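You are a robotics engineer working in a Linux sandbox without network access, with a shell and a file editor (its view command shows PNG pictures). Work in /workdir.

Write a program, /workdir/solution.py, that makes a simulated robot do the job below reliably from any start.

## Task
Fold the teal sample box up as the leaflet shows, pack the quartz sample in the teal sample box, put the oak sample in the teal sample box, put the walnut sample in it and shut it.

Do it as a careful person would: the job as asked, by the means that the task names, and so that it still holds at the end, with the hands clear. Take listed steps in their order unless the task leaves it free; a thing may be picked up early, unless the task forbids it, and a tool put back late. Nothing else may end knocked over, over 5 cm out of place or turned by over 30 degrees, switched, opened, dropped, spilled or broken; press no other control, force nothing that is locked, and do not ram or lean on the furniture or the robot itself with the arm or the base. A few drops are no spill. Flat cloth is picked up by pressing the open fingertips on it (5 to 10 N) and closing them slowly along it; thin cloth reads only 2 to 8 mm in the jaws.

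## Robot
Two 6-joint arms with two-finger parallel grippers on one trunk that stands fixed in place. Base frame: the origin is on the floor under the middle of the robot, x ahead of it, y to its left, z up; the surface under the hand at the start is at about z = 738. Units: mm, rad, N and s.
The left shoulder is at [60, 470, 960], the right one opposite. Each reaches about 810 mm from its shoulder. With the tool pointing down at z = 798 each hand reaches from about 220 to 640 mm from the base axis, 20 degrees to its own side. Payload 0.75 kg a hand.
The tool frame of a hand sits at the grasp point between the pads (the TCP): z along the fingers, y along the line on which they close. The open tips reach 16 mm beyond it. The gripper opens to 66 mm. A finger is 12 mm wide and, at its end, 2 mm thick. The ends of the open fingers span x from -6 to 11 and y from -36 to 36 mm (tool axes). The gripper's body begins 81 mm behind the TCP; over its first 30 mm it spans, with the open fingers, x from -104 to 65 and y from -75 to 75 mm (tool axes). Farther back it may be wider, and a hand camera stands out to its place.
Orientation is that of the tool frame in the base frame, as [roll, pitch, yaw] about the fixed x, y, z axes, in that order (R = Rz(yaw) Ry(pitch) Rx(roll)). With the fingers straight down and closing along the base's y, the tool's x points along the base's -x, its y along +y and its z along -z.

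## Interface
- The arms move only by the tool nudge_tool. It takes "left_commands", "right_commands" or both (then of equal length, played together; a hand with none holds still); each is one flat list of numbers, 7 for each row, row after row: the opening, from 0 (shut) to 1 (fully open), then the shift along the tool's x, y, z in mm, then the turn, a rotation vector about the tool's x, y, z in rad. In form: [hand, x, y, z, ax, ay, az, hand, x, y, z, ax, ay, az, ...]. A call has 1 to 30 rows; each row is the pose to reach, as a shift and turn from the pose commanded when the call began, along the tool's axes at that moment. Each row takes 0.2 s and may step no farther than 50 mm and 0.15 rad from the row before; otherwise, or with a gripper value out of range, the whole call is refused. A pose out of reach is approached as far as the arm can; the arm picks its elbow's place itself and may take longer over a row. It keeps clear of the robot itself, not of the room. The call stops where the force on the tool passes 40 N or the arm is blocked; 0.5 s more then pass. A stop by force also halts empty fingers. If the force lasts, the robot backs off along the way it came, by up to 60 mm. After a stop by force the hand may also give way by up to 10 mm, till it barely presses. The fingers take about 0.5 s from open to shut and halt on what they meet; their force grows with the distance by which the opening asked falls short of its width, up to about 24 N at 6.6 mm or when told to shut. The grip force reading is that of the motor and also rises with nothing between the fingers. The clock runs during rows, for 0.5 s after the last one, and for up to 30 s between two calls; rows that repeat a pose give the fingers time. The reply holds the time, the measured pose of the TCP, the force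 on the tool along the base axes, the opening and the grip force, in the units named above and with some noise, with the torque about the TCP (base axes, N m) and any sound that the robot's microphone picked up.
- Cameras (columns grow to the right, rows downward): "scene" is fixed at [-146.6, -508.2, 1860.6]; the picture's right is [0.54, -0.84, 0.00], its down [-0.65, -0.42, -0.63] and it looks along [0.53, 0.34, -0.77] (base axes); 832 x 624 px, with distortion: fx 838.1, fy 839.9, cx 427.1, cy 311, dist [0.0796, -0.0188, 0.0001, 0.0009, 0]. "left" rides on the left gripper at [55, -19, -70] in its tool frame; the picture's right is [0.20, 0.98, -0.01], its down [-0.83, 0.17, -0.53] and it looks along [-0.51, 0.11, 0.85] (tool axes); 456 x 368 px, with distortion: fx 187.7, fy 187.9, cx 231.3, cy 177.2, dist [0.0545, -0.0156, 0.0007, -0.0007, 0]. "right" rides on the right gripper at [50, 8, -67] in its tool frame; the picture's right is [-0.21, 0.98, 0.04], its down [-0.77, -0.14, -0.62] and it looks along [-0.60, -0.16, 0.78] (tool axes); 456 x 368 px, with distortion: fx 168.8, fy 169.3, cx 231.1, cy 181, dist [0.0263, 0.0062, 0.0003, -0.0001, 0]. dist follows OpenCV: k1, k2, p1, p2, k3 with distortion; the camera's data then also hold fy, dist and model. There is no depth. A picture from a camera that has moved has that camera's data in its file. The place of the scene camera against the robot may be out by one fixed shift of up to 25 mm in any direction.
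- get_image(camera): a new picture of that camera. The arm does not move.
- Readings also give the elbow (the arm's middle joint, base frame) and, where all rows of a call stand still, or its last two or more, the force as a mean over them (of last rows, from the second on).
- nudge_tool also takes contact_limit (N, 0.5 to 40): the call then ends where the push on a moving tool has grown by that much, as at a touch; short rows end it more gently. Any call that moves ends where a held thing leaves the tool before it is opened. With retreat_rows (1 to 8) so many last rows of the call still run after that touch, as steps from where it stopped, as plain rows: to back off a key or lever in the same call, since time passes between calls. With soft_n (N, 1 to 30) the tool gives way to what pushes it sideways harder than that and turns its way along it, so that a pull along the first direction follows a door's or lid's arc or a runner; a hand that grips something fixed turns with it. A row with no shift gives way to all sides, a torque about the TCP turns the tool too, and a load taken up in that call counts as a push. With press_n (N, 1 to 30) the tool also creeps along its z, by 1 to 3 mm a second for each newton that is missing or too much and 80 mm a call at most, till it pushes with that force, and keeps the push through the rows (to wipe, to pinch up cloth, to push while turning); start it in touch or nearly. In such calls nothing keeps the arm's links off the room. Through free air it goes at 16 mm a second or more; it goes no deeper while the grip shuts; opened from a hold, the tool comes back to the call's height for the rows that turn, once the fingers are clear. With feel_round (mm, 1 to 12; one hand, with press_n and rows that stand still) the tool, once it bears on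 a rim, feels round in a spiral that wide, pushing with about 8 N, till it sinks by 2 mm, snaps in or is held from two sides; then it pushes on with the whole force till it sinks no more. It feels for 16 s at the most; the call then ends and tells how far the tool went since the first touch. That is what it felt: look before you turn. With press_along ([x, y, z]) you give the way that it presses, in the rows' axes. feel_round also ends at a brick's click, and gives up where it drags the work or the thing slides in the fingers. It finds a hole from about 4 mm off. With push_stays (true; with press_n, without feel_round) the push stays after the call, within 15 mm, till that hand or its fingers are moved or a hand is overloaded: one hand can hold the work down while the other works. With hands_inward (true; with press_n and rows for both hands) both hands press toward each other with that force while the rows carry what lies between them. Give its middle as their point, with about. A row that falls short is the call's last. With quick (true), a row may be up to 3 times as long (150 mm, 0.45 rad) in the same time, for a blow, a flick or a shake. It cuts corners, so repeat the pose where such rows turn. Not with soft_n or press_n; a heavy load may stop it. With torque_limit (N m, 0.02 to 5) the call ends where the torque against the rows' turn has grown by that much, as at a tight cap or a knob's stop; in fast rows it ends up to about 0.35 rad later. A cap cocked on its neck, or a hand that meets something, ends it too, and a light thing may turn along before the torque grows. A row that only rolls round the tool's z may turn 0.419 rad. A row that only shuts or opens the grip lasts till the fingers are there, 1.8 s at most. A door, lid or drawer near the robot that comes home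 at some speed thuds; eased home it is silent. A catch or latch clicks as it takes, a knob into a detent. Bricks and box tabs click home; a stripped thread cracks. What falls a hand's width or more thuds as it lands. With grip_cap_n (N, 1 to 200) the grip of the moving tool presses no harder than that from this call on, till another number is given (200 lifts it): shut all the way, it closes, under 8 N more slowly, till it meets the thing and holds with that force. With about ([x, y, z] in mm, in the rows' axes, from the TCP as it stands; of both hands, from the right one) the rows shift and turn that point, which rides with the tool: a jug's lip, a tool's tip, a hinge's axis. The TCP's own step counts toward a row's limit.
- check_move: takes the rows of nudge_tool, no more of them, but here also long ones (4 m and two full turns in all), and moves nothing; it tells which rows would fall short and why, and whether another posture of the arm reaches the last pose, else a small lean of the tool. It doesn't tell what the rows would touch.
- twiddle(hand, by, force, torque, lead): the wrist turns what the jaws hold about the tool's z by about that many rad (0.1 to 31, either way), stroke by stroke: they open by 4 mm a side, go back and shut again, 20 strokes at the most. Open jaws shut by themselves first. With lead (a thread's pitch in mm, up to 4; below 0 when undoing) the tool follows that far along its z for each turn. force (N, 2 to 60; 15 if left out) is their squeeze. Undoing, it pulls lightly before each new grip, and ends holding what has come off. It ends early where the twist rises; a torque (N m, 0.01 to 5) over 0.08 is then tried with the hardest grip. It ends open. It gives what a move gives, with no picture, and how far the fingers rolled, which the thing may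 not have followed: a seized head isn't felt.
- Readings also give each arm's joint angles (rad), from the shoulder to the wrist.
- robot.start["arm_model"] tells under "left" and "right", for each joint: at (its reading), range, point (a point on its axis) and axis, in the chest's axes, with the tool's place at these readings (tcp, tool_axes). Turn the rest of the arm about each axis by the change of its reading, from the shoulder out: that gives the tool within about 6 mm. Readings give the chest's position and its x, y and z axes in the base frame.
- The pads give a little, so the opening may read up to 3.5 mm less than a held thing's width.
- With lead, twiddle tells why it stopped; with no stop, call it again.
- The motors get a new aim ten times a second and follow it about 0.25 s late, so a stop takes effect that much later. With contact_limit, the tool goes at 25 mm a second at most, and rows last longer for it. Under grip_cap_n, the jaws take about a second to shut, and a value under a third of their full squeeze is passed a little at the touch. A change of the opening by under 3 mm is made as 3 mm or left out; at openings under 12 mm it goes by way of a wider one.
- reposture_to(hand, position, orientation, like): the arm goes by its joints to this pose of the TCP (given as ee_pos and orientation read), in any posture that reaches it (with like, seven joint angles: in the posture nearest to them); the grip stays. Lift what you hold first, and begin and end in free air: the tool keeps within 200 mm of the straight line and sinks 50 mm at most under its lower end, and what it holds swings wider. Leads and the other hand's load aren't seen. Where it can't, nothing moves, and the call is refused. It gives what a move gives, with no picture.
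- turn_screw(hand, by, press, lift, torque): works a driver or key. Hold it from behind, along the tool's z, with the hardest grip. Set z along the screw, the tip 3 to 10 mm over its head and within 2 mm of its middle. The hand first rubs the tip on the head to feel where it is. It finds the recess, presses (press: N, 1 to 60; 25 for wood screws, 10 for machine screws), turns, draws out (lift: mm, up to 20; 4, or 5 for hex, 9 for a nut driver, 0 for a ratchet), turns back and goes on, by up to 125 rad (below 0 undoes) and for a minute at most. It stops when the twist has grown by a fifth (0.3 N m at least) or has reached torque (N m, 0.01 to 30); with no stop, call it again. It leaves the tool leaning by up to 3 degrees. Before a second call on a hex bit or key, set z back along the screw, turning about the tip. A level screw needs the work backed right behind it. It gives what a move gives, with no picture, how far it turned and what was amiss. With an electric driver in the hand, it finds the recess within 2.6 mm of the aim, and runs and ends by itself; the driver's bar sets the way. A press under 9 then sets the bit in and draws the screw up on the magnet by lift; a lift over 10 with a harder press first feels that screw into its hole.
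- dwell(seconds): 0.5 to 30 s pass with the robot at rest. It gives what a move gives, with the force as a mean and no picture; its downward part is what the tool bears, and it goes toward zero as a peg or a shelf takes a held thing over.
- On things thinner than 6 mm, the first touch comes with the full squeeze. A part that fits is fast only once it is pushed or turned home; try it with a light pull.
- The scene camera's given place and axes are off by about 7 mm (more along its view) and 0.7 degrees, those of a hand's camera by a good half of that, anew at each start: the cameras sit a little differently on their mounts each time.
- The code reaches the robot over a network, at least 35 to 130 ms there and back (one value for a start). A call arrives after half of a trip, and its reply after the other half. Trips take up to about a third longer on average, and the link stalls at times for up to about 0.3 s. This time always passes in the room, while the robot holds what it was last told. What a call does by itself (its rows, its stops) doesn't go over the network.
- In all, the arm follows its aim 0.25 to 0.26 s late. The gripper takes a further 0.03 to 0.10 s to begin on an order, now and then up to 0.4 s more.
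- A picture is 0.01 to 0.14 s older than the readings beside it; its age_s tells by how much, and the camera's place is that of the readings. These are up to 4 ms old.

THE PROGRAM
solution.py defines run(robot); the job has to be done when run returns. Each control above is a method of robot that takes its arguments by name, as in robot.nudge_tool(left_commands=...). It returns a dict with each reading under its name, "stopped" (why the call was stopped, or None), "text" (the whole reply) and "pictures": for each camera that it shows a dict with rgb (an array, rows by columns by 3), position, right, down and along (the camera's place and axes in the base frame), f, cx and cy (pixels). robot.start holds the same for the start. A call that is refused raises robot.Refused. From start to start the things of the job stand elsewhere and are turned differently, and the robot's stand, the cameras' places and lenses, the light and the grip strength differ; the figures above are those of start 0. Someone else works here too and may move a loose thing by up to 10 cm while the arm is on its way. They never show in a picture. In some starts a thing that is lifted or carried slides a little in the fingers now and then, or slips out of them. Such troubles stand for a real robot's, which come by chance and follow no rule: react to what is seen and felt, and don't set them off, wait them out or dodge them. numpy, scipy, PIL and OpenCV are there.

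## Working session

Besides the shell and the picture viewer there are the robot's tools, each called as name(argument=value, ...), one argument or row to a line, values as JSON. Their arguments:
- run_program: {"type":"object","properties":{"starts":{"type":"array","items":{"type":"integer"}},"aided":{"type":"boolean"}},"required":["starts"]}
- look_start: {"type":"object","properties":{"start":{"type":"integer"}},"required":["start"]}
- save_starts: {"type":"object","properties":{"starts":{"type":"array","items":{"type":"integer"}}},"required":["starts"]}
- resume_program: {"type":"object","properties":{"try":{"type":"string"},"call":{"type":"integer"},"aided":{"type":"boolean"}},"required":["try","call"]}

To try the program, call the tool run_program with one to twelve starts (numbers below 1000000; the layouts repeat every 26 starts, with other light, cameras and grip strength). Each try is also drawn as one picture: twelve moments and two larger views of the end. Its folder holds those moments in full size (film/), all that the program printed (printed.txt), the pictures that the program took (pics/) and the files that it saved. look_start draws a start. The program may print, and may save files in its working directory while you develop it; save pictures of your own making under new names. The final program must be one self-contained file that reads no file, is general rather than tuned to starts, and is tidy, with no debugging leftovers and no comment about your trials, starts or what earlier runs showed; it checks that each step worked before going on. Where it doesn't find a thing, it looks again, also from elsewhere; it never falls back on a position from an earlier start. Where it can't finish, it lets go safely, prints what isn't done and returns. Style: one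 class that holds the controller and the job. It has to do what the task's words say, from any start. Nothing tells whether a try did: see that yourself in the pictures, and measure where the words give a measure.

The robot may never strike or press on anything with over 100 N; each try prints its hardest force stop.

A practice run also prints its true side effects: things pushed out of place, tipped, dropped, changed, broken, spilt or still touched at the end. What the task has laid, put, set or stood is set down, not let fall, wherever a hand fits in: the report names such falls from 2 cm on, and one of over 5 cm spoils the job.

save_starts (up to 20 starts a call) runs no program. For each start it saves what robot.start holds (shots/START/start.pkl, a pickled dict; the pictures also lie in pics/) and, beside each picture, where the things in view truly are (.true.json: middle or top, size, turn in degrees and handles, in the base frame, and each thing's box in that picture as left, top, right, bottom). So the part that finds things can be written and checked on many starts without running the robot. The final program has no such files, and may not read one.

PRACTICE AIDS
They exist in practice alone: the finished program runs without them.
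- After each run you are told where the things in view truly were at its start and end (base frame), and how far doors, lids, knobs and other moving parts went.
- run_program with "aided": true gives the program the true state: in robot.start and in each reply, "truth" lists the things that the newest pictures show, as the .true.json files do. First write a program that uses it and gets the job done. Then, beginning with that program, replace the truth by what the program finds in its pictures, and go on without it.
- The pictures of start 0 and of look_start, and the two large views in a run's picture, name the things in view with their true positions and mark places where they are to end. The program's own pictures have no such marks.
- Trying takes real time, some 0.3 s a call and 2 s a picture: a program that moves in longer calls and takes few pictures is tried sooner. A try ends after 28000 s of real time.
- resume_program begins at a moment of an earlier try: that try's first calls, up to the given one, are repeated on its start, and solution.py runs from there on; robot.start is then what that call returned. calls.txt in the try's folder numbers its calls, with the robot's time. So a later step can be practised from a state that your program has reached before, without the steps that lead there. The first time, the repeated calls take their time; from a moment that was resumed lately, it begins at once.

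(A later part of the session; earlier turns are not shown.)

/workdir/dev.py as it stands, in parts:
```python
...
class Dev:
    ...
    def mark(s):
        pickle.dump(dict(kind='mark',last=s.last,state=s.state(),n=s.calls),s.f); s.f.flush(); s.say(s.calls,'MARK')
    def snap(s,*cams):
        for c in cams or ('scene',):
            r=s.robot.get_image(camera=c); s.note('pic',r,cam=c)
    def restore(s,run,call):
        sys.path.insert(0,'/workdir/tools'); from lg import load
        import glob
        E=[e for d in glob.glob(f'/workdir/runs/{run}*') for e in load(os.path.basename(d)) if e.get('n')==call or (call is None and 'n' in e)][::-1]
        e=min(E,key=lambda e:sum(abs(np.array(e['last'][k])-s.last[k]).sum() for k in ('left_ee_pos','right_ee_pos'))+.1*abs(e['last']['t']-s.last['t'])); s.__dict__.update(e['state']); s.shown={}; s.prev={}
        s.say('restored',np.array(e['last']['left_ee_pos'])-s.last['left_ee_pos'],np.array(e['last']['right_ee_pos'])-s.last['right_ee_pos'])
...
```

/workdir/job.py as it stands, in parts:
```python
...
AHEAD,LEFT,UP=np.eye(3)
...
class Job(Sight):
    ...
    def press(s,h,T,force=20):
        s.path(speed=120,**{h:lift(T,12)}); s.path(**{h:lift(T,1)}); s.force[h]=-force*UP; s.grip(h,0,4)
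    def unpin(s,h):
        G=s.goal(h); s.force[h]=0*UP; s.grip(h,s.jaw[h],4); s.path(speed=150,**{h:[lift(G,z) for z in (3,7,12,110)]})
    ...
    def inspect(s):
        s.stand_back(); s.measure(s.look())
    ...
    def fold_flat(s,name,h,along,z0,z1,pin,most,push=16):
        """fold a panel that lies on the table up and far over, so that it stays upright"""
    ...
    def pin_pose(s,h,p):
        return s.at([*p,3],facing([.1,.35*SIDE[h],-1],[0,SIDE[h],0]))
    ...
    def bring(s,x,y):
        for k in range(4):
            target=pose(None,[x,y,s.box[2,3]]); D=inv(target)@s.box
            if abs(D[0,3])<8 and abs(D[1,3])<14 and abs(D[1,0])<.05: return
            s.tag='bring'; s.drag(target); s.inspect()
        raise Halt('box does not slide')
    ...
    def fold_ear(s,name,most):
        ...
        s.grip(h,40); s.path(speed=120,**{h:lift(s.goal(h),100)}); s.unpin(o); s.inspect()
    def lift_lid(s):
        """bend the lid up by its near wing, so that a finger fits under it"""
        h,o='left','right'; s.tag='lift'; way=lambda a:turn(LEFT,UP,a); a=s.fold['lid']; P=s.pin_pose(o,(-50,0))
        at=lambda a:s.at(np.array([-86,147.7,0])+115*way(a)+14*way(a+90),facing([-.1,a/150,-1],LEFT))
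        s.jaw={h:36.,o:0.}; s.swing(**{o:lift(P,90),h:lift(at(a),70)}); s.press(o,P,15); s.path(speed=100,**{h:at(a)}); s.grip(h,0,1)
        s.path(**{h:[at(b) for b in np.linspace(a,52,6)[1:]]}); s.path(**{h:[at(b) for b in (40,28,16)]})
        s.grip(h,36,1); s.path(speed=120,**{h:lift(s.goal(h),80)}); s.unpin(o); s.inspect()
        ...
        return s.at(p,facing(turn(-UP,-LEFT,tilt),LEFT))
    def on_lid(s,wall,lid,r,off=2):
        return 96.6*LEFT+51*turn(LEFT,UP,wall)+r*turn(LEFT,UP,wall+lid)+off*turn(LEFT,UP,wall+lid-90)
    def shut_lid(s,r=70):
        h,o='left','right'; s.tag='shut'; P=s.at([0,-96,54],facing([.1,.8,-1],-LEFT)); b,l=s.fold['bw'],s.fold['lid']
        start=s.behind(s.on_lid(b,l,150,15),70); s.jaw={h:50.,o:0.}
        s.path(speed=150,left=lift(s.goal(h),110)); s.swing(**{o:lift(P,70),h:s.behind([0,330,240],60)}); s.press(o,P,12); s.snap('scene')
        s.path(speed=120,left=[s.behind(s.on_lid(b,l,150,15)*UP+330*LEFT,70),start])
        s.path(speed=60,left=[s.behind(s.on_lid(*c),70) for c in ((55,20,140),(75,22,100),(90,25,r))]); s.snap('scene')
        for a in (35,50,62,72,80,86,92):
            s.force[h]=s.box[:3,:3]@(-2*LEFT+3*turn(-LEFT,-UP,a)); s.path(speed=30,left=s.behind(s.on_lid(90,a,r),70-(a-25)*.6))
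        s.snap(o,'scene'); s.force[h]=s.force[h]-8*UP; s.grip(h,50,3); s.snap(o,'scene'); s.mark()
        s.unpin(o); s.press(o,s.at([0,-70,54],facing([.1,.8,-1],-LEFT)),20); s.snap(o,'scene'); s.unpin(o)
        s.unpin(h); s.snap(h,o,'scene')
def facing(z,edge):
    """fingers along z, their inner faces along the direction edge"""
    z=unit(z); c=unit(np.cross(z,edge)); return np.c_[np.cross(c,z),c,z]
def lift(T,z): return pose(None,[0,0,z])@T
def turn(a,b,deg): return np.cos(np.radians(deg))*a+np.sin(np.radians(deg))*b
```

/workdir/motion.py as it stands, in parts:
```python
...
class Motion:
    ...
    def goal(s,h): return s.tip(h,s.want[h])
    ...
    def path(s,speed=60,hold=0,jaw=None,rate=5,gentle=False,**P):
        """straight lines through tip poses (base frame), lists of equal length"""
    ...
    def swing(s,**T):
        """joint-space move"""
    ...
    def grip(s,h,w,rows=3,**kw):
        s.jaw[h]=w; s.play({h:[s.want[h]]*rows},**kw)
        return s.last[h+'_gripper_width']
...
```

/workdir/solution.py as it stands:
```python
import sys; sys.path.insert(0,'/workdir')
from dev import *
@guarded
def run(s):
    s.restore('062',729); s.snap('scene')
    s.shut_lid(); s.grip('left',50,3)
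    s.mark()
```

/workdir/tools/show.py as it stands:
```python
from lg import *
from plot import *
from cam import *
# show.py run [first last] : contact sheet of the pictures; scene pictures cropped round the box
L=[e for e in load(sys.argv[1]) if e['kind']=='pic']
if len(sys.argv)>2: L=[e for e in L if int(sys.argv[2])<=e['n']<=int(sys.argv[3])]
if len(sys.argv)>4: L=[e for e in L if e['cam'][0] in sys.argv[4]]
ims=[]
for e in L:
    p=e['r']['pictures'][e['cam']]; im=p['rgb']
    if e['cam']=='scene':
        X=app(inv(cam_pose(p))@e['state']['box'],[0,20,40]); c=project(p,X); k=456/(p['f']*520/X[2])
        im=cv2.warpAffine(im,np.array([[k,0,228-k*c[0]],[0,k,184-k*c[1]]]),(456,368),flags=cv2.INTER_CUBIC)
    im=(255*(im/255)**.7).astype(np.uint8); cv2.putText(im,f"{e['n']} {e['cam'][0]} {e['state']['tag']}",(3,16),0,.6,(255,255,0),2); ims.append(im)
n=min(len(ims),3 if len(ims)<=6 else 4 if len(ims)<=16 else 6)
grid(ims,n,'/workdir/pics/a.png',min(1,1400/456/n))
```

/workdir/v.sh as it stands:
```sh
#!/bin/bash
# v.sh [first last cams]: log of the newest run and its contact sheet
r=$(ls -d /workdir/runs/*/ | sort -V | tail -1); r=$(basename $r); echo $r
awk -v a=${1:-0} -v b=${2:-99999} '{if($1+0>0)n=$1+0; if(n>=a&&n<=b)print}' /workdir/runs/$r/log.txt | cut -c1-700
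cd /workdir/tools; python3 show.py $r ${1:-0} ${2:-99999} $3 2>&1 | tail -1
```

resume_program(
  try="062_start19",
  call=729,
  aided=true,
)

```text
start 19: the program ran to its end; ended at 1258 s after 38 calls; force stops 0; side effects: none; picture: runs/063_start19/film.png
truly, at the start (base frame, mm): teal sample box middle [288.0, -67.0, 750.0], turned 15.0 degrees; quartz sample middle [581.0, -213.0, 759.0], turned -159.0 degrees; teal sample box inside top [288.0, -65.0, 752.0], turned 15.0 degrees; oak sample middle [245.0, -330.0, 759.0], turned 161.0 degrees; walnut sample middle [474.0, -443.0, 759.0], turned 27.0 degrees; teal sample box right side middle [402.0, -37.0, 750.0], turned to 0.0 degrees (shut 90.0, open 0.0); teal sample box right back ear middle [370.0, 81.0, 750.0], turned to 0.0 degrees (shut 90.0, open 0.0); teal sample box back wall middle [257.0, 51.0, 750.0], turned to -0.0 degrees (shut 90.0, open 0.0); teal sample box right front ear middle [433.0, -156.0, 750.0], turned to -0.0 degrees (shut 90.0, open 0.0); teal sample box front wall middle [319.0, -185.0, 750.0], turned to -0.0 degrees (shut 90.0, open 0.0); teal sample box left side middle [175.0, -97.0, 750.0], turned to 0.0 degrees (shut 90.0, open 0.0); teal sample box right lid wing middle [330.0, 195.0, 750.0], turned to 0.0 degrees (shut 90.0, open 0.0); teal sample box wall top middle [327.0, -213.0, 750.0], turned to -0.0 degrees (shut 90.0, open 0.0); teal sample box lid middle [227.0, 165.0, 750.0], turned to 0.0 degrees (shut 90.0, open 0.0); teal sample box inner wall middle [334.0, -241.0, 750.0], turned to 0.0 degrees (shut 90.0, open 0.0); teal sample box left front ear middle [206.0, -215.0, 750.0], turned to -0.0 degrees (shut 90.0, open 0.0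)
truly, at the end (base frame, mm): teal sample box middle [426.0, -34.0, 750.0], turned -7.0 degrees; quartz sample middle [581.0, -213.0, 759.0], turned -159.0 degrees; teal sample box inside top [426.0, -32.0, 752.0], turned -7.0 degrees; oak sample middle [245.0, -330.0, 759.0], turned 161.0 degrees; walnut sample middle [474.0, -443.0, 759.0], turned 27.0 degrees; teal sample box lid flap middle [420.0, -86.0, 892.0], turned to 100.4 degrees (shut 90.0, open 0.0); teal sample box lid middle [430.0, -4.0, 856.0], turned to 60.9 degrees (shut 90.0, open 0.0); teal sample box right lid wing middle [512.0, -29.0, 842.0], turned to 97.6 degrees (shut 90.0, open 0.0); teal sample box left lid wing middle [343.0, -8.0, 842.0], turned to 94.8 degrees (shut 90.0, open 0.0); teal sample box wall top middle [415.0, -127.0, 802.0], turned to 83.1 degrees (shut 90.0, open 0.0); teal sample box inner wall middle [415.0, -123.0, 777.0], turned to 96.1 degrees (shut 90.0, open 0.0); teal sample box front wall middle [414.0, -130.0, 776.0], turned to 89.5 degrees (shut 90.0, open 0.0); teal sample box back wall middle [438.0, 66.0, 776.0], turned to 82.3 degrees (shut 90.0, open 0.0); teal sample box right side middle [517.0, -45.0, 776.0], turned to 89.6 degrees (shut 90.0, open 0.0); teal sample box left side middle [335.0, -23.0, 776.0], turned to 89.6 degrees (shut 90.0, open 0.0); leaflet middle [719.0, 68.0, 882.0], turned -83.0 degrees
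truly, parts that move: teal sample box right side turns from 90 (shut) to 0 (open) degrees: 0 at the start, 0 to 89.6 on the way, 89.6 at the end; teal sample box right back ear turns from 90 (shut) to 0 (open) degrees: 0 at the start, 0 to 97.1 on the way, 89.1 at the end; teal sample box back wall turns from 90 (shut) to 0 (open) degrees: -0 at the start, -0 to 90.8 on the way, 82.3 at the end; teal sample box right front ear turns from 90 (shut) to 0 (open) degrees: -0 at the start, -0 to -0 on the way, -0 at the end; teal sample box front wall turns from 90 (shut) to 0 (open) degrees: -0 at the start, -0 to 89.6 on the way, 89.5 at the end; teal sample box left side turns from 90 (shut) to 0 (open) degrees: 0 at the start, 0 to 89.6 on the way, 89.6 at the end; teal sample box right lid wing turns from 90 (shut) to 0 (open) degrees: 0 at the start, 0 to 97.7 on the way, 97.6 at the end; teal sample box wall top turns from 90 (shut) to 0 (open) degrees: -0 at the start, -0 to 83.1 on the way, 83.1 at the end
```

```bash
cd /workdir && ./v.sh
```

```text
063_start19
restored [ 0.   0.  -0.3] [0.1 0.  0.1]
731 shut L(-44 159 260.1|-1 -1 0|w50 F-1 1 -2) R(-18 -91 151.1|1 -1 1|w66 F4 6 -9) wt=83 flap=101 iw=96 fw=90 Lw=95 lid=12 Ls=90 Rs=89 Rw=98 Lbe=91 Rbe=93
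732 shut L(-7 300 236.0|0 -1 -1|w50 F-1 1 1) R(-3 -95 127.7|2 0 0|w0 F6 8 -11)
733 shut L(-2 328 237.6|-2 -2 -2|w50 F0 1 1) R(3 -96 124.7|3 0 1|w0 F4 5 -8)
734 shut R(1 -97 66.3|1 -1 0|w0 F5 7 -7)
735 shut R(1 -96 55.1|1 0 0|w0 F7 9 -6)
736 shut R(1 -96 54.9|1 0 0|w0 F2 3 -20)
738 shut L(-2 251 126.1|-2 -2 -1|w50 F0 0 1) bw=34
739 shut L(0 70 114.4|0 1 -1|w50 F2 -2 -3) lid=24 bw=90
741 shut L(-4 54 109.4|-4 -5 0|w50 F-4 0 1) lid=38
742 shut L(-4 37 98.0|-4 -7 0|w50 F3 -5 -6) lid=53
743 shut L(-5 29 83.9|-5 -7 -2|w50 F3 -4 -6) lid=66
744 shut L(-5 24 71.7|-5 -6 -3|w50 F2 -3 -7) lid=76
745 shut L(-6 23 62.6|-6 -5 -2|w50 F-2 1 -5) lid=83
746 shut L(-6 22 54.8|-6 -5 -3|w50 F-2 1 -4) lid=89
747 shut L(-5 20 51.4|-5 -6 1|w50 F5 -6 -11) lid=92
750 shut L(-5 20 51.1|-5 -6 1|w50 F5 -6 -20)
752 MARK
753 shut R(2 -97 53.7|2 -1 -1|w0 F2 4 -7)
754 shut R(1 -97 166.9|1 -1 2|w0 F-4 -5 4)
755 shut R(2 -72 67.0|2 -2 1|w0 F10 16 -14)
756 shut R(3 -71 56.4|3 -1 1|w0 F6 9 -12)
757 shut R(1 -73 50.0|1 -3 -5|w0 F1 2 -23)
760 shut R(1 -72 50.3|1 -2 -5|w0 F2 4 -3)
761 shut R(1 -71 166.3|1 -1 1|w0 F-4 -5 3)
762 shut L(-4 20 51.2|-4 -7 1|w50 F5 -4 -9) R(1 -71 166.7|1 -1 2|w0 F-1 -1 4)
763 shut L(0 23 161.2|0 -3 1|w50 F2 -1 -1) lid=61 bw=82 Rbe=89 Lbe=89
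767 shut
767 MARK
```

View /workdir/pics/a.png

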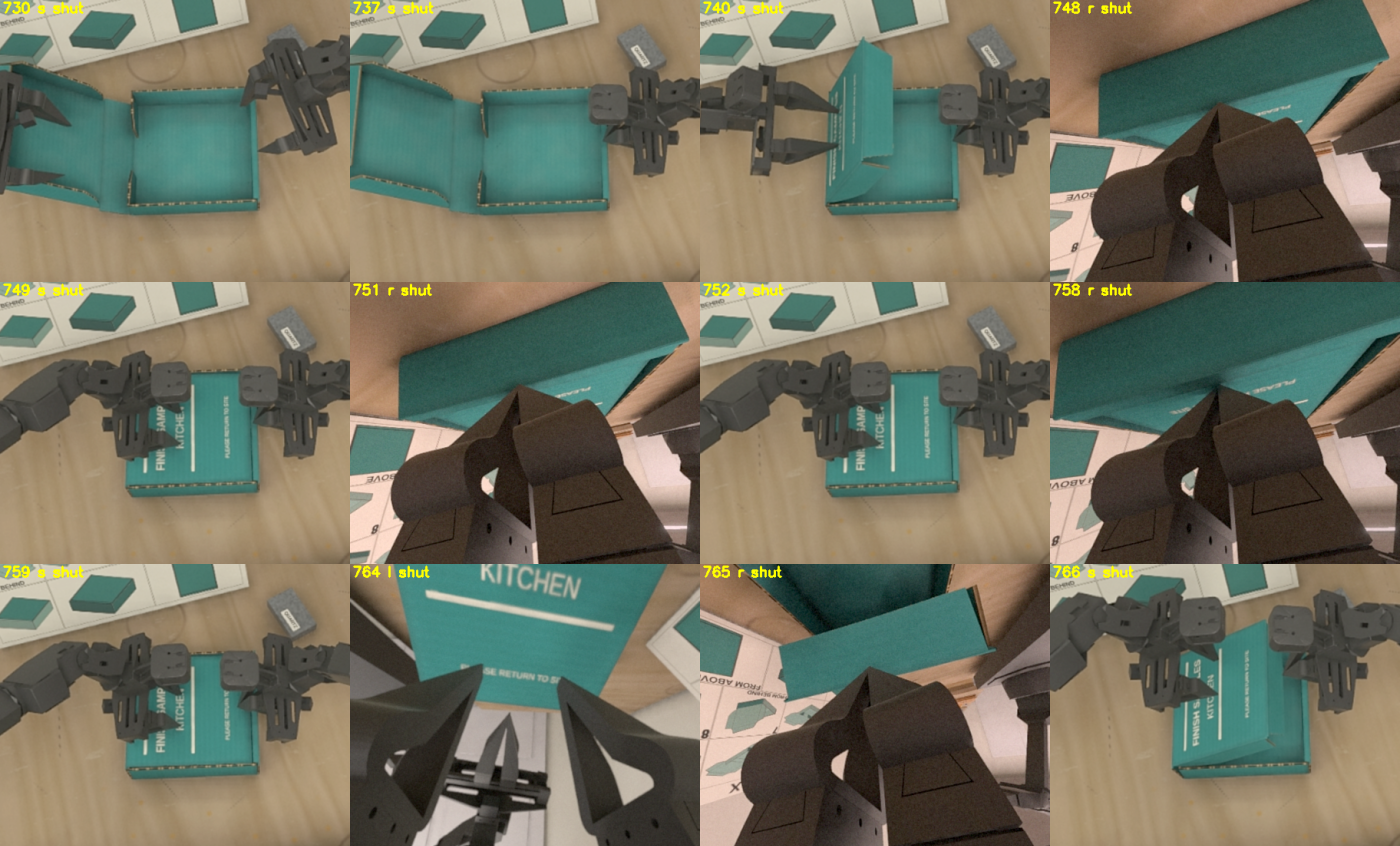

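```bash
cd /workdir; for r in 056 057 058 059; do cat runs/${r}_start19/solution.py | tail -n +5; grep -E "fold|MARK" runs/${r}_start19/log.txt | cut -c1-220; done
```

```text
    s.restore('055',345); s.quiet=2
    s.fold_ear('Rbe',160); s.fold_ear('Lbe',160); s.mark()
    s.bring(415,-80); s.mark()
    s.fold_flat('Rw','left',225,(-.24,-.3,-.92),(0,-.3,-.95),(-45,175),170)
    s.fold_flat('Lw','left',225,(.24,-.3,-.92),(0,-.3,-.95),(45,175),170)
    s.fold_flat('flap','left',0,(.3,-.24,-.92),(.2,0,-1),(0,170),170)
    s.mark()
   fold {'fw': 90, 'wt': 84, 'iw': 95, 'Ls': 89, 'Lfe': 90, 'Lbe': -12, 'Rs': 89, 'Rfe': 90, 'Rbe': 85} box [439.7   5.1 748.7] -0.3
   fold {'fw': 90, 'wt': 84, 'iw': 95, 'Ls': 90, 'Lfe': 90, 'Lbe': 78, 'Rs': 89, 'Rfe': 90, 'Rbe': 85} box [439.7   4.9 748.7] -0.4
371 MARK
   fold {'fw': 90, 'wt': 83, 'iw': 96, 'Ls': 90, 'Lfe': 90, 'Lbe': 78, 'Rs': 89, 'Rfe': 90, 'Rbe': 84} box [425.8 -72.  748.7] 1.2
   fold {'fw': 90, 'wt': 83, 'iw': 96, 'Ls': 90, 'Lfe': 90, 'Lbe': 78, 'Rs': 89, 'Rfe': 90, 'Rbe': 84} box [422.9 -74.9 748.7] 0.9
395 MARK
   fold {'fw': 90, 'wt': 83, 'iw': 96, 'Ls': 90, 'Lfe': 90, 'Lbe': 78, 'Rs': 89, 'Rfe': 90, 'Rbe': 84, 'Rw': 4} box [430.6 -69.7 748.7] 4.2
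   fold {'fw': 90, 'wt': 83, 'iw': 96, 'Ls': 90, 'Lfe': 90, 'Lbe': 78, 'Rs': 89, 'Rfe': 90, 'Rbe': 84, 'Rw': 4} box [419.  -66.4 748.7] -1.5
   fold {'fw': 90, 'wt': 83, 'iw': 96, 'flap': 101, 'Ls': 90, 'Lfe': 90, 'Lbe': 78, 'Rs': 89, 'Rfe': 90, 'Rbe': 84, 'Rw': 4} box [419.2 -65.9 748.7] -1.5
492 MARK
    s.restore('056',492); s.quiet=2
    s.bring(415,-110); s.mark()
    for k in range(4):
        if s.fold['Rw']<80: s.fold_flat('Rw','left',208,(-.24,-.3,-.92),(0,-.3,-.95),(-55,190),170)
    for k in range(4):
        if s.fold['Lw']<80: s.fold_flat('Lw','left',208,(.24,-.3,-.92),(0,-.3,-.95),(45,180),170)
    s.mark()
   fold {'fw': 90, 'wt': 83, 'iw': 96, 'flap': 100, 'Ls': 90, 'Lfe': 90, 'Lbe': 78, 'Rs': 89, 'Rfe': 90, 'Rbe': 84, 'Rw': 4} box [ 416.6 -107.4  748.7] -0.1
504 MARK
   fold {'fw': 90, 'wt': 83, 'iw': 96, 'flap': 100, 'Ls': 90, 'Lfe': 90, 'Lbe': 78, 'Rs': 89, 'Rfe': 90, 'Rbe': 84, 'Rw': 32} box [ 417.2 -106.2  748.7] 0.2
   fold {'fw': 90, 'wt': 83, 'iw': 96, 'flap': 100, 'Ls': 90, 'Lfe': 90, 'Lbe': 78, 'Rs': 89, 'Rfe': 90, 'Rbe': 84, 'Rw': 98} box [ 417.6 -105.6  748.7] 0.2
   fold {'fw': 90, 'wt': 83, 'iw': 96, 'flap': 100, 'Ls': 90, 'Lfe': 90, 'Lbe': 78, 'Rs': 89, 'Rfe': 90, 'Rbe': 84, 'Rw': 98} box [ 414.8 -103.   748.7] -1.9
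   fold {'fw': 90, 'wt': 83, 'iw': 96, 'flap': 100, 'Ls': 90, 'Lfe': 90, 'Lbe': 78, 'Lw': 97, 'Rs': 89, 'Rfe': 90, 'Rbe': 84, 'Rw': 98} box [ 412.  -100.6  748.7] -4.3
600 MARK
    s.restore('057',600); s.quiet=2
    s.bring(415,-20); s.mark()
    for k in range(3):
        if s.fold['bw']<10: s.fold_flat('bw','left',0,(.3,-.24,-.92),(.2,-.2,-1),(0,-30),100,6)
    s.mark(); s.quiet=0
    s.shut_lid()
    s.mark()
   fold {'fw': 90, 'wt': 83, 'iw': 96, 'flap': 100, 'Ls': 90, 'Lfe': 90, 'Lbe': 78, 'Lw': 96, 'Rs': 89, 'Rfe': 90, 'Rbe': 84, 'Rw': 98} box [423.9 -32.3 748.7] -1.2
   fold {'fw': 90, 'wt': 83, 'iw': 96, 'flap': 100, 'Ls': 90, 'Lfe': 90, 'Lbe': 78, 'Lw': 96, 'Rs': 89, 'Rfe': 90, 'Rbe': 84, 'Rw': 98} box [422.6 -26.7 748.7] -0.9
624 MARK
   fold {'fw': 90, 'wt': 83, 'iw': 96, 'lid': 9, 'flap': 100, 'Ls': 90, 'Lfe': 90, 'Lbe': 78, 'Lw': 96, 'Rs': 89, 'Rfe': 90, 'Rbe': 84, 'Rw': 98} box [422.5 -26.9 748.7] -0.9
   fold {'fw': 90, 'wt': 83, 'iw': 96, 'lid': 11, 'flap': 100, 'Ls': 90, 'Lfe': 90, 'Lbe': 78, 'Lw': 96, 'Rs': 89, 'Rfe': 90, 'Rbe': 84, 'Rw': 98} box [422.7 -26.6 748.7] -0.7
   fold {'fw': 90, 'wt': 83, 'iw': 96, 'lid': 12, 'flap': 98, 'Ls': 89, 'Lfe': 90, 'Lbe': 78, 'Lw': 96, 'Rs': 89, 'Rfe': 90, 'Rbe': 84, 'Rw': 98} box [423.2 -25.4 748.7] -0.8
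699 MARK
    s.restore('058',624); s.quiet=2
    for n in ('Rbe','Lbe'):
        most=160
        for k in range(3):
            if s.fold[n]<90: most+=1.3*(93-s.fold[n]); s.fold_ear(n,most)
    s.mark()
    s.fold_flat('bw','left',0,(.3,-.24,-.92),(.2,-.2,-1),(0,-30),100,6)
    s.mark(); s.quiet=0
    if s.fold['bw']>5: s.shut_lid()
    s.mark()
   fold {'fw': 90, 'wt': 83, 'iw': 96, 'flap': 100, 'Ls': 90, 'Lfe': 90, 'Lbe': 78, 'Lw': 96, 'Rs': 89, 'Rfe': 90, 'Rbe': 93, 'Rw': 98} box [421.2 -26.5 748.7] -0.9
   fold {'fw': 90, 'wt': 83, 'iw': 96, 'flap': 100, 'Ls': 90, 'Lfe': 90, 'Lbe': 91, 'Lw': 96, 'Rs': 89, 'Rfe': 90, 'Rbe': 93, 'Rw': 98} box [421.8 -25.9 748.7] -1.0
650 MARK
   fold {'fw': 90, 'wt': 83, 'iw': 96, 'lid': 6, 'flap': 101, 'Ls': 90, 'Lfe': 90, 'Lbe': 91, 'Lw': 96, 'Rs': 89, 'Rfe': 90, 'Rbe': 93, 'Rw': 98} box [422.2 -25.2 748.7] -1.0
675 MARK
675 MARK
```

```bash
cd /workdir && python3 - <<'E'
t=open('job.py').read()
i=t.index('    def lift_lid'); j=t.index('def facing')
t=t[:i]+'''    def on_lid(s,wall,lid,r,off=2):
        return 96.6*LEFT+51*turn(LEFT,UP,wall)+r*turn(LEFT,UP,wall+lid)+off*turn(LEFT,UP,wall+lid-90)
    def lift_lid(s):
        """bend the back wall up by the lid's near wing, so that the fingers fit under the lid"""
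        h,o='left','right'; s.tag='lift'; P=s.pin_pose(o,(-30,0)); b,l=s.fold['bw'],s.fold['lid']
        at=lambda b,l:s.at(s.on_lid(b,l,75,-18)-85*AHEAD,facing([0,(b+l)/170,-1],LEFT))
        s.jaw={h:40.,o:0.}; s.swing(**{o:lift(P,90),h:lift(at(b,l),70)}); s.press(o,P,18); s.path(speed=100,**{h:at(b,l)}); s.grip(h,0,1)
        s.path(**{h:[at(a,l+3) for a in np.linspace(b,66,7)[1:]]}); s.path(**{h:[at(a,l) for a in (52,38,24)]})
        s.grip(h,40,1); s.path(speed=120,**{h:lift(s.goal(h),80)}); s.unpin(o); s.inspect()
    def behind(s,p,tilt):
        return s.at(p,facing(turn(-UP,-LEFT,tilt),LEFT))
    def stand_lid(s,pin):
        h,o='left','right'; start=s.on_lid(s.fold['bw'],s.fold['lid'],183)-[0,15,22]; tilt=min(70,45+.42*start[2]); s.jaw={h:50.,o:0.}
        s.path(speed=150,left=lift(s.goal(h),110)); s.swing(**{o:lift(pin,70),h:s.behind([0,380,240],tilt)}); s.press(o,pin,14); s.snap('scene')
        s.path(speed=120,left=[s.behind([0,380,start[2]],tilt),s.behind(start,tilt)])
        for c in ((45,20,150),(60,20,130),(75,22,100),(90,22,70)): s.path(left=s.behind(s.on_lid(*c),70))
    def raise_back(s):
        s.tag='bw'; s.stand_lid(s.at([0,-50,3],facing([.1,.7,-1],-LEFT)))
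        s.path(speed=100,left=[s.behind(p,70) for p in ((0,200,90),(0,340,120),(0,340,260),(0,200,280))]); s.unpin('right'); s.inspect()
    def shut_lid(s,r=70):
        h,o='left','right'; s.tag='shut'; horn=lambda lean,y,z:s.at([0,y,z],facing(turn(-UP,LEFT,lean),-AHEAD)); s.stand_lid(horn(60,-82,55)); s.mark()
        def lower(*angles):
            for a in angles:
                s.force[h]=s.box[:3,:3]@(-2*LEFT+3*turn(-LEFT,-UP,a)); s.path(speed=30,left=s.behind(s.on_lid(90,a,r),70-(a-22)*.35))
        lower(35,50,62); s.snap(o,'scene')
        s.force[o]=s.box[:3,:3]@[0,-3,-8]
        for lean in (48,36,24): s.path(speed=30,right=horn(lean,-82,48+lean/9))
        s.snap(o,'scene'); lower(70,77,84); s.snap(o,'scene')
        s.force[o]=0*UP; s.grip(o,0,2); s.path(right=[horn(30,-88,62),horn(40,-110,90)]); lower(89)
        s.press(o,horn(40,-70,54),10); s.snap(o,'scene'); s.unpin(h); s.unpin(o); s.snap(h,o,'scene')
'''+t[j:]
open('job.py','w').write(t)
E
cat > solution.py <<'E'
import sys; sys.path.insert(0,'/workdir')
from dev import *
@guarded
def run(s):
    s.restore('056',395); s.quiet=2
    for n in ('Rbe','Lbe'):
        most=160
        for k in range(3):
            if s.fold[n]<88: most+=1.3*(92-s.fold[n]); s.fold_ear(n,most)
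    s.bring(415,-110); s.mark()
    for k in range(5):
        if s.fold['Rw']<75: s.fold_flat('Rw','left',208,(-.24,-.3,-.92),(0,-.3,-.95),(-55,190),165)
    for k in range(5):
        if s.fold['Lw']<75: s.fold_flat('Lw','left',208,(.24,-.3,-.92),(0,-.3,-.95),(45,180),165)
    s.mark()
    for k in range(5):
        if s.fold['flap']<48: s.fold_flat('flap','left',0,(.3,-.24,-.92),(.2,0,-1),(0,170),110)
    s.mark(); s.quiet=0
    s.lift_lid(); s.mark(); s.raise_back(); s.mark()
    s.shut_lid(); s.grip('left',50,3)
    s.mark()
E
```

```text
(no output)
```

resume_program(
  try="056_start19",
  call=395,
  aided=true,
)

```text
start 19: the program ran to its end; ended at 1087 s after 261 calls; force stops 0; side effects: none; picture: runs/064_start19/film.png
truly, at the start (base frame, mm): teal sample box middle [288.0, -67.0, 750.0], turned 15.0 degrees; quartz sample middle [581.0, -213.0, 759.0], turned -159.0 degrees; teal sample box inside top [288.0, -65.0, 752.0], turned 15.0 degrees; oak sample middle [245.0, -330.0, 759.0], turned 161.0 degrees; walnut sample middle [474.0, -443.0, 759.0], turned 27.0 degrees; teal sample box right side middle [402.0, -37.0, 750.0], turned to 0.0 degrees (shut 90.0, open 0.0); teal sample box right back ear middle [370.0, 81.0, 750.0], turned to 0.0 degrees (shut 90.0, open 0.0); teal sample box back wall middle [257.0, 51.0, 750.0], turned to -0.0 degrees (shut 90.0, open 0.0); teal sample box right front ear middle [433.0, -156.0, 750.0], turned to -0.0 degrees (shut 90.0, open 0.0); teal sample box front wall middle [319.0, -185.0, 750.0], turned to -0.0 degrees (shut 90.0, open 0.0); teal sample box left side middle [175.0, -97.0, 750.0], turned to 0.0 degrees (shut 90.0, open 0.0); teal sample box right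 lid wing middle [330.0, 195.0, 750.0], turned to 0.0 degrees (shut 90.0, open 0.0); teal sample box wall top middle [327.0, -213.0, 750.0], turned to -0.0 degrees (shut 90.0, open 0.0); teal sample box lid middle [227.0, 165.0, 750.0], turned to 0.0 degrees (shut 90.0, open 0.0); teal sample box inner wall middle [334.0, -241.0, 750.0], turned to 0.0 degrees (shut 90.0, open 0.0); teal sample box left front ear middle [206.0, -215.0, 750.0], turned to -0.0 degrees (shut 90.0, open 0.0)
truly, at the end (base frame, mm): teal sample box middle [410.0, -102.0, 750.0], turned -3.0 degrees; quartz sample middle [581.0, -213.0, 759.0], turned -159.0 degrees; teal sample box inside top [410.0, -100.0, 752.0], turned -3.0 degrees; oak sample middle [245.0, -330.0, 759.0], turned 161.0 degrees; walnut sample middle [474.0, -443.0, 759.0], turned 27.0 degrees; teal sample box wall top middle [405.0, -195.0, 801.0], turned to 92.5 degrees (shut 90.0, open 0.0); teal sample box lid middle [410.0, -95.0, 798.0], turned to 94.4 degrees (shut 90.0, open 0.0); teal sample box inner wall middle [405.0, -192.0, 776.0], turned to 86.7 degrees (shut 90.0, open 0.0); teal sample box front wall middle [405.0, -199.0, 776.0], turned to 89.5 degrees (shut 90.0, open 0.0); teal sample box lid flap middle [405.0, -187.0, 774.0], turned to 85.3 degrees (shut 90.0, open 0.0); teal sample box back wall middle [416.0, -5.0, 776.0], turned to 87.7 degrees (shut 90.0, open 0.0); teal sample box right lid wing middle [495.0, -103.0, 778.0], turned to 96.4 degrees (shut 90.0, open 0.0); teal sample box left lid wing middle [323.0, -93.0, 778.0], turned to 90.0 degrees (shut 90.0, open 0.0); teal sample box right side middle [501.0, -107.0, 776.0], turned to 89.7 degrees (shut 90.0, open 0.0); teal sample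 box left side middle [319.0, -97.0, 776.0], turned to 89.7 degrees (shut 90.0, open 0.0); leaflet middle [719.0, 68.0, 882.0], turned -83.0 degrees
truly, parts that move: teal sample box right side turns from 90 (shut) to 0 (open) degrees: 0 at the start, 0 to 153.6 on the way, 89.7 at the end; teal sample box right back ear turns from 90 (shut) to 0 (open) degrees: 0 at the start, -54.2 to 166.8 on the way, 89.5 at the end; teal sample box back wall turns from 90 (shut) to 0 (open) degrees: -0 at the start, -1.7 to 90.5 on the way, 87.7 at the end; teal sample box right front ear turns from 90 (shut) to 0 (open) degrees: -0 at the start, -50.9 to 161.3 on the way, 89.6 at the end; teal sample box front wall turns from 90 (shut) to 0 (open) degrees: -0 at the start, -0 to 91.9 on the way, 89.5 at the end; teal sample box left side turns from 90 (shut) to 0 (open) degrees: 0 at the start, 0 to 146.8 on the way, 89.7 at the end; teal sample box right lid wing turns from 90 (shut) to 0 (open) degrees: 0 at the start, 0 to 171.6 on the way, 96.4 at the end; teal sample box wall top turns from 90 (shut) to 0 (open) degrees: -0 at the start, -0.5 to 93.9 on the way, 92.5 at the end
```

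```bash
cd /workdir && ./v.sh | cut -c1-200 | grep -v "^[0-9]* [RL]be"
```

```text
064_start19
restored [-0.2 -0.2  0. ] [ 0.  -0.1  0. ]
   fold {'fw': 90, 'wt': 83, 'iw': 96, 'Ls': 90, 'Lfe': 90, 'Lbe': 78, 'Rs': 89, 'Rfe': 90, 'Rbe': 92} box [421.3 -74.3 748.7] 0.8
   fold {'fw': 90, 'wt': 83, 'iw': 96, 'Ls': 90, 'Lfe': 90, 'Lbe': 91, 'Rs': 89, 'Rfe': 90, 'Rbe': 91} box [419.7 -75.1 748.7] 0.6
425 bring L(-20 225 0.9|7 10 -1|w0 F1 -6 -14) R(-32 -84 3.3|-1 5 2|w0 F0 -3 -8) by=-24
426 bring L(-21 220 0.8|13 15 -1|w0 F0 -8 -16) R(-32 -90 3.2|-3 4 2|w0 F1 -2 -7) by=-29
   fold {'fw': 90, 'wt': 83, 'iw': 96, 'Ls': 90, 'Lfe': 90, 'Lbe': 91, 'Rs': 89, 'Rfe': 90, 'Rbe': 91} box [ 420.6 -103.3  748.7] 0.0
433 MARK
434 Rw L(95 196 88.0|0 -1 -1|w66 F3 -2 -2) R(-41 164 90.7|1 0 0|w0 F1 2 -5) by=-0
443 Rw L(102 197 14.0|3 2 -1|w66 F-20 2 4) R(-53 190 5.0|2 0 1|w0 F10 7 -36) Rw=5 by=2
444 Rw L(49 157 31.0|-44 -39 -4|w65 F0 0 -1) R(-55 192 4.8|0 2 1|w0 F8 3 -33) bx=4 by=4
   fold {'fw': 90, 'wt': 83, 'iw': 96, 'Ls': 90, 'Lfe': 90, 'Lbe': 91, 'Rs': 89, 'Rfe': 90, 'Rbe': 91, 'Rw': 6} box [424.8 -98.9 748.7] 1.6
454 Rw L(95 197 83.9|0 -1 -2|w66 F3 -1 -3) R(-43 166 90.6|-1 0 1|w0 F1 2 -2) bx=0 by=0
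463 Rw L(101 196 12.5|1 1 -4|w66 F-20 2 7) R(-54 191 4.7|1 1 1|w0 F10 6 -36) Rw=8
464 Rw L(76 184 32.1|-16 -11 -3|w66 F-9 -2 1) Rw=61
465 Rw L(109 198 44.9|1 2 -2|w66 F0 0 -2) R(-54 191 4.6|1 1 1|w0 F2 4 -33) Rw=28
   fold {'fw': 90, 'wt': 83, 'iw': 96, 'Ls': 90, 'Lfe': 90, 'Lbe': 91, 'Rs': 89, 'Rfe': 90, 'Rbe': 91, 'Rw': 28} box [424.8 -98.5 748.7] 1.6
481 Rw L(89 208 16.5|2 0 3|w66 F-4 0 1) Rw=32
482 Rw L(71 207 30.0|0 -1 3|w66 F-4 -3 -3) R(-54 191 4.9|1 1 1|w0 F5 5 -34) Rw=65
483 Rw L(54 207 32.2|1 -1 2|w66 F-8 2 5) Rw=91
484 Rw L(38 207 27.2|1 -1 2|w66 F-3 -1 -10) R(-54 191 4.9|1 1 1|w0 F4 4 -31) Rw=124
485 Rw L(26 206 11.7|-1 -2 -2|w66 F0 0 -5) R(-54 190 5.2|1 0 1|w0 F0 -1 -19) Rw=169
486 Rw L(25 206 10.5|-2 -1 -3|w66 F0 0 -6) Rw=172
489 Rw L(71 208 25.8|0 0 -1|w66 F2 -1 -1) R(-54 190 5.1|1 0 1|w0 F-3 -4 -16) Rw=97
   fold {'fw': 90, 'wt': 83, 'iw': 96, 'Ls': 90, 'Lfe': 90, 'Lbe': 91, 'Rs': 89, 'Rfe': 90, 'Rbe': 91, 'Rw': 97} box [424.6 -98.9 748.7] 1.7
507 Lw L(-101 195 15.7|-1 0 0|w66 F15 3 12) R(49 178 5.7|4 -2 2|w0 F-9 -1 -25) Lw=7
508 Lw L(-53 217 39.0|39 21 4|w66 F-1 0 8) R(50 177 5.7|5 -3 2|w0 F-3 6 -31) Lw=2 bx=-3 byaw=-3
   fold {'fw': 90, 'wt': 83, 'iw': 96, 'Ls': 90, 'Lfe': 90, 'Lbe': 91, 'Lw': 2, 'Rs': 89, 'Rfe': 90, 'Rbe': 91, 'Rw': 97} box [421.  -98.3 748.7] -1.0
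518 Lw L(-91 201 85.8|1 -1 1|w66 F1 -3 -5) R(57 138 96.9|1 0 0|w0 F3 4 -8) bx=0 byaw=-0
521 Lw R(48 181 5.9|3 1 2|w0 F4 7 -15) by=2
527 Lw L(-100 194 15.9|0 -2 0|w66 F11 9 20) R(50 178 5.5|5 -2 1|w0 F-6 3 -30) Lw=9
528 Lw L(-91 201 29.7|1 5 -6|w66 F8 10 24) R(51 178 5.5|6 -2 2|w0 F-4 6 -33) Lw=29 bx=-3 byaw=-3
529 Lw L(-109 194 46.3|-1 -2 -1|w66 F-6 10 14) R(51 179 5.7|6 -1 2|w0 F0 2 -30) Lw=10
533 Lw L(-84 208 18.4|-1 0 -1|w66 F3 5 22) Lw=29
534 Lw L(-72 207 29.4|-4 -1 0|w66 F8 -2 1) Lw=54
535 Lw L(-50 205 31.6|0 -3 1|w66 F6 1 -2) Lw=87
536 Lw L(-39 206 22.5|-4 -2 -2|w66 F7 0 -9) Lw=111
537 Lw L(-27 206 11.7|0 -3 0|w66 F3 1 -9) R(51 179 5.7|6 -1 2|w0 F-3 -1 -25) Lw=158
541 Lw L(-71 206 26.6|0 -1 -1|w66 F0 -1 -1) Lw=90
544 Lw L(-71 208 97.1|0 0 0|w66 F-3 4 9) R(46 180 116.0|1 0 2|w0 F-3 -5 7) bx=-5
   fold {'fw': 90, 'wt': 83, 'iw': 96, 'Ls': 90, 'Lfe': 90, 'Lbe': 91, 'Lw': 90, 'Rs': 89, 'Rfe': 90, 'Rbe': 91, 'Rw': 97} box [416.  -95.6 748.7] -4.5
549 MARK
550 flap L(2 348 78.7|2 -1 0|w66 F1 0 -0) R(0 170 84.1|0 0 1|w0 F0 1 -4) bx=0 by=0 byaw=-0
558 flap L(14 348 16.6|2 3 0|w66 F-10 -14 19) R(2 170 4.8|2 0 1|w0 F2 10 -30) flap=7
559 flap L(14 335 44.0|2 -2 7|w66 F-5 -14 3) flap=48
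560 flap L(12 353 47.9|0 0 -1|w66 F-6 3 9) R(2 170 5.0|2 0 1|w0 F3 7 -34) flap=25
563 flap L(0 333 8.7|0 -5 1|w66 F-2 -2 -1) R(2 170 4.9|2 0 1|w0 F4 9 -35) flap=27
564 flap L(-2 318 23.3|-2 -9 2|w66 F-10 1 26) flap=58
565 flap L(-2 304 30.8|-2 -5 0|w66 F-2 -3 6) flap=83
566 flap L(-2 287 27.4|-2 -2 -3|w66 F-5 -2 9) flap=115
567 flap L(2 328 20.6|2 1 0|w66 F4 -2 -9) R(2 170 4.9|2 0 1|w0 F1 2 -30) flap=57
   fold {'fw': 90, 'wt': 83, 'iw': 96, 'flap': 57, 'Ls': 90, 'Lfe': 90, 'Lbe': 91, 'Lw': 90, 'Rs': 89, 'Rfe': 90, 'Rbe': 91, 'Rw': 97} box [416.  -95.4 748.7] -4.5
574 MARK
575 lift L(-83 215 89.1|0 0 -1|w40 F0 0 -11) R(-27 -11 98.1|1 1 0|w0 F3 5 -9)
576 lift L(-85 223 85.9|0 1 -2|w40 F0 -1 -9) R(-28 1 94.5|2 1 2|w0 F4 6 -10)
577 lift R(-29 0 16.2|1 0 1|w0 F4 7 -13)
578 lift R(-29 -1 5.8|1 -1 2|w0 F5 8 -15)
579 lift R(-29 -1 5.3|1 -1 1|w0 F3 6 -34)
580 lift L(-85 223 18.6|0 1 1|w40 F1 -2 -11)
581 lift L(-86 224 17.8|-1 1 0|w2 F2 -2 -12)
582 lift L(-87 130 118.4|-2 2 -5|w2 F3 -3 1) lid=-3 bw=67
583 lift L(-86 199 71.0|-1 -6 3|w2 F1 1 -5) lid=10 bw=21
584 lift L(-84 204 68.5|1 0 1|w40 F-2 2 3) lid=-2 bw=17
585 lift L(-84 205 148.4|1 0 1|w40 F-1 1 6)
586 lift R(-28 -1 5.5|2 -1 2|w0 F3 5 -12)
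587 lift R(-27 -1 116.3|3 -1 2|w0 F-3 -3 6)
588 lift L(-40 155 144.3|1 0 0|w66 F1 -1 2) R(-21 -84 144.4|1 0 1|w66 F-2 -2 6)
589 lift L(-20 154 151.0|0 -1 1|w66 F0 1 1) R(-20 -95 152.0|0 0 2|w66 F-1 -1 5)
   fold {'fw': 90, 'wt': 83, 'iw': 96, 'bw': 17, 'lid': -2, 'flap': 57, 'Ls': 90, 'Lfe': 90, 'Lbe': 91, 'Lw': 90, 'Rs': 89, 'Rfe': 90, 'Rbe': 91, 'Rw': 97} box [416.1 -95.3 748.7] -5.0
592 MARK
593 bw L(-21 155 259.3|0 1 -1|w50 F-2 2 1)
594 bw L(0 347 235.5|1 0 0|w50 F-1 1 3) R(-4 -55 87.6|0 1 1|w0 F5 5 -7)
595 bw L(0 380 240.5|0 0 0|w50 F-1 1 3) R(2 -49 75.4|2 1 2|w0 F4 5 -7)
596 bw R(1 -47 20.9|1 3 6|w0 F11 13 -18)
597 bw R(3 -43 20.2|3 7 16|w0 F21 22 -37) iw=90 wt=90
598 bw R(4 -43 19.8|4 7 16|w0 F18 19 -49) iw=88 wt=93
600 bw L(0 306 38.6|0 -2 0|w50 F3 -1 -4) R(4 -43 19.7|4 7 16|w0 F18 19 -47)
601 bw L(2 199 169.3|2 1 -2|w50 F3 -3 2) lid=6
602 bw L(0 149 169.1|0 2 -3|w50 F4 -5 0) lid=8 bw=69
603 bw L(1 101 145.7|1 2 -3|w50 F4 -5 -1) bw=84
604 bw L(5 77 115.0|5 4 -2|w50 F3 -5 -4) lid=18 bw=90
605 bw L(-2 216 276.4|-2 -2 -1|w50 F0 1 1) bw=31 lid=3
606 bw L(-1 198 278.8|-1 -2 -1|w50 F0 1 2)
607 bw R(4 -42 19.6|4 8 16|w0 F15 16 -34)
608 bw R(0 -49 115.2|0 1 1|w0 F-5 -6 11) by=-3
609 bw L(-23 161 166.1|-1 -1 -1|w66 F3 -3 -6) R(-17 -87 146.1|1 0 2|w66 F-2 -3 5)
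610 bw L(-20 154 149.1|0 -1 -1|w66 F4 -4 -8) R(-20 -95 151.0|0 0 1|w66 F-3 -4 5)
   fold {'fw': 90, 'wt': 93, 'iw': 87, 'bw': 30, 'lid': 3, 'flap': 57, 'Ls': 90, 'Lfe': 90, 'Lbe': 91, 'Lw': 90, 'Rs': 90, 'Rfe': 90, 'Rbe': 91, 'Rw': 97} box [414.3 -98.4 748.7] -4.7
613 MARK
614 shut L(-18 160 258.4|-1 2 -2|w50 F-4 4 3) R(-19 -92 151.0|0 0 1|w66 F-3 -4 5) by=-0
615 shut L(-3 338 233.0|1 0 1|w50 F-1 1 2) R(-14 -80 128.5|-1 0 0|w0 F1 0 -1)
616 shut L(0 380 240.4|0 0 0|w50 F-3 2 2) R(-1 -83 124.8|-1 -1 0|w0 F0 0 -1)
617 shut R(1 -83 66.9|1 -1 0|w0 F1 2 -3)
618 shut R(1 -82 57.3|1 0 1|w0 F1 0 1)
619 shut R(0 -83 53.1|0 -1 -3|w0 F1 1 -13)
621 shut L(-1 279 100.9|-1 -1 -1|w50 F2 -1 -1)
622 shut L(1 197 171.0|1 -1 0|w50 F-1 1 2) lid=6 bw=57
623 shut L(2 147 170.4|2 0 -1|w50 F3 -4 -2) bw=70
624 shut L(1 100 147.2|1 1 -2|w50 F2 -3 -2) lid=9 bw=84
625 shut L(6 77 115.2|6 4 -1|w50 F2 -5 -4) lid=18 bw=90
625 MARK
626 shut L(-2 56 107.1|-2 -2 -2|w50 F2 -6 -5) lid=37
627 shut L(-4 42 95.2|-4 -3 -2|w50 F3 -6 -5) lid=53
628 shut L(-4 32 82.3|-4 -3 -3|w50 F1 -4 -7) lid=66
631 shut L(-6 30 82.4|-6 -6 -3|w50 F-2 1 -4) R(3 -88 51.7|3 -6 -2|w0 F2 2 -8) flap=61 by=-3
632 shut L(-5 30 85.4|-5 -6 0|w50 F-1 -1 -7) R(4 -90 50.5|4 -8 -1|w0 F-2 0 -9) lid=63 flap=75
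633 shut L(-4 29 87.2|-4 -6 2|w50 F-1 -1 -9) R(5 -92 49.9|5 -10 -1|w0 F5 8 -17) flap=90 by=-6
636 shut L(-4 27 80.8|-4 -5 4|w50 F2 -5 -11) R(5 -91 49.6|5 -9 -1|w0 F5 7 -13) lid=67 flap=99
637 shut L(-4 24 71.7|-4 -5 3|w50 F1 -3 -10) flap=103 lid=75
638 shut L(-3 22 67.6|-3 -5 7|w50 F5 -8 -13) lid=79
641 shut R(6 -91 49.1|6 -9 -2|w0 F6 11 -4) bx=2
642 shut L(-6 21 59.6|-6 -6 -1|w50 F2 -3 -6) R(0 -110 91.4|0 0 1|w0 F-1 -2 8) lid=89 flap=90 bw=87 Rbe=89
643 shut L(-7 21 52.7|-7 -5 -2|w50 F4 -6 -4) R(0 -110 91.6|0 0 2|w0 F-1 -2 6) lid=94 flap=85
644 shut R(-1 -69 68.8|-1 1 3|w0 F8 8 -7)
645 shut R(0 -68 58.1|0 2 3|w0 F5 5 -8)
646 shut R(-4 -72 49.3|-4 -2 -6|w0 F3 2 -9)
649 shut L(-1 25 52.8|-1 -2 -1|w50 F5 -6 -2)
650 shut L(1 27 165.1|1 0 1|w50 F-3 4 3)
651 shut R(-4 -72 49.3|-4 -2 -6|w0 F3 2 0)
652 shut R(1 -70 165.8|1 0 1|w0 F-5 -6 3)
656 shut
656 MARK
```

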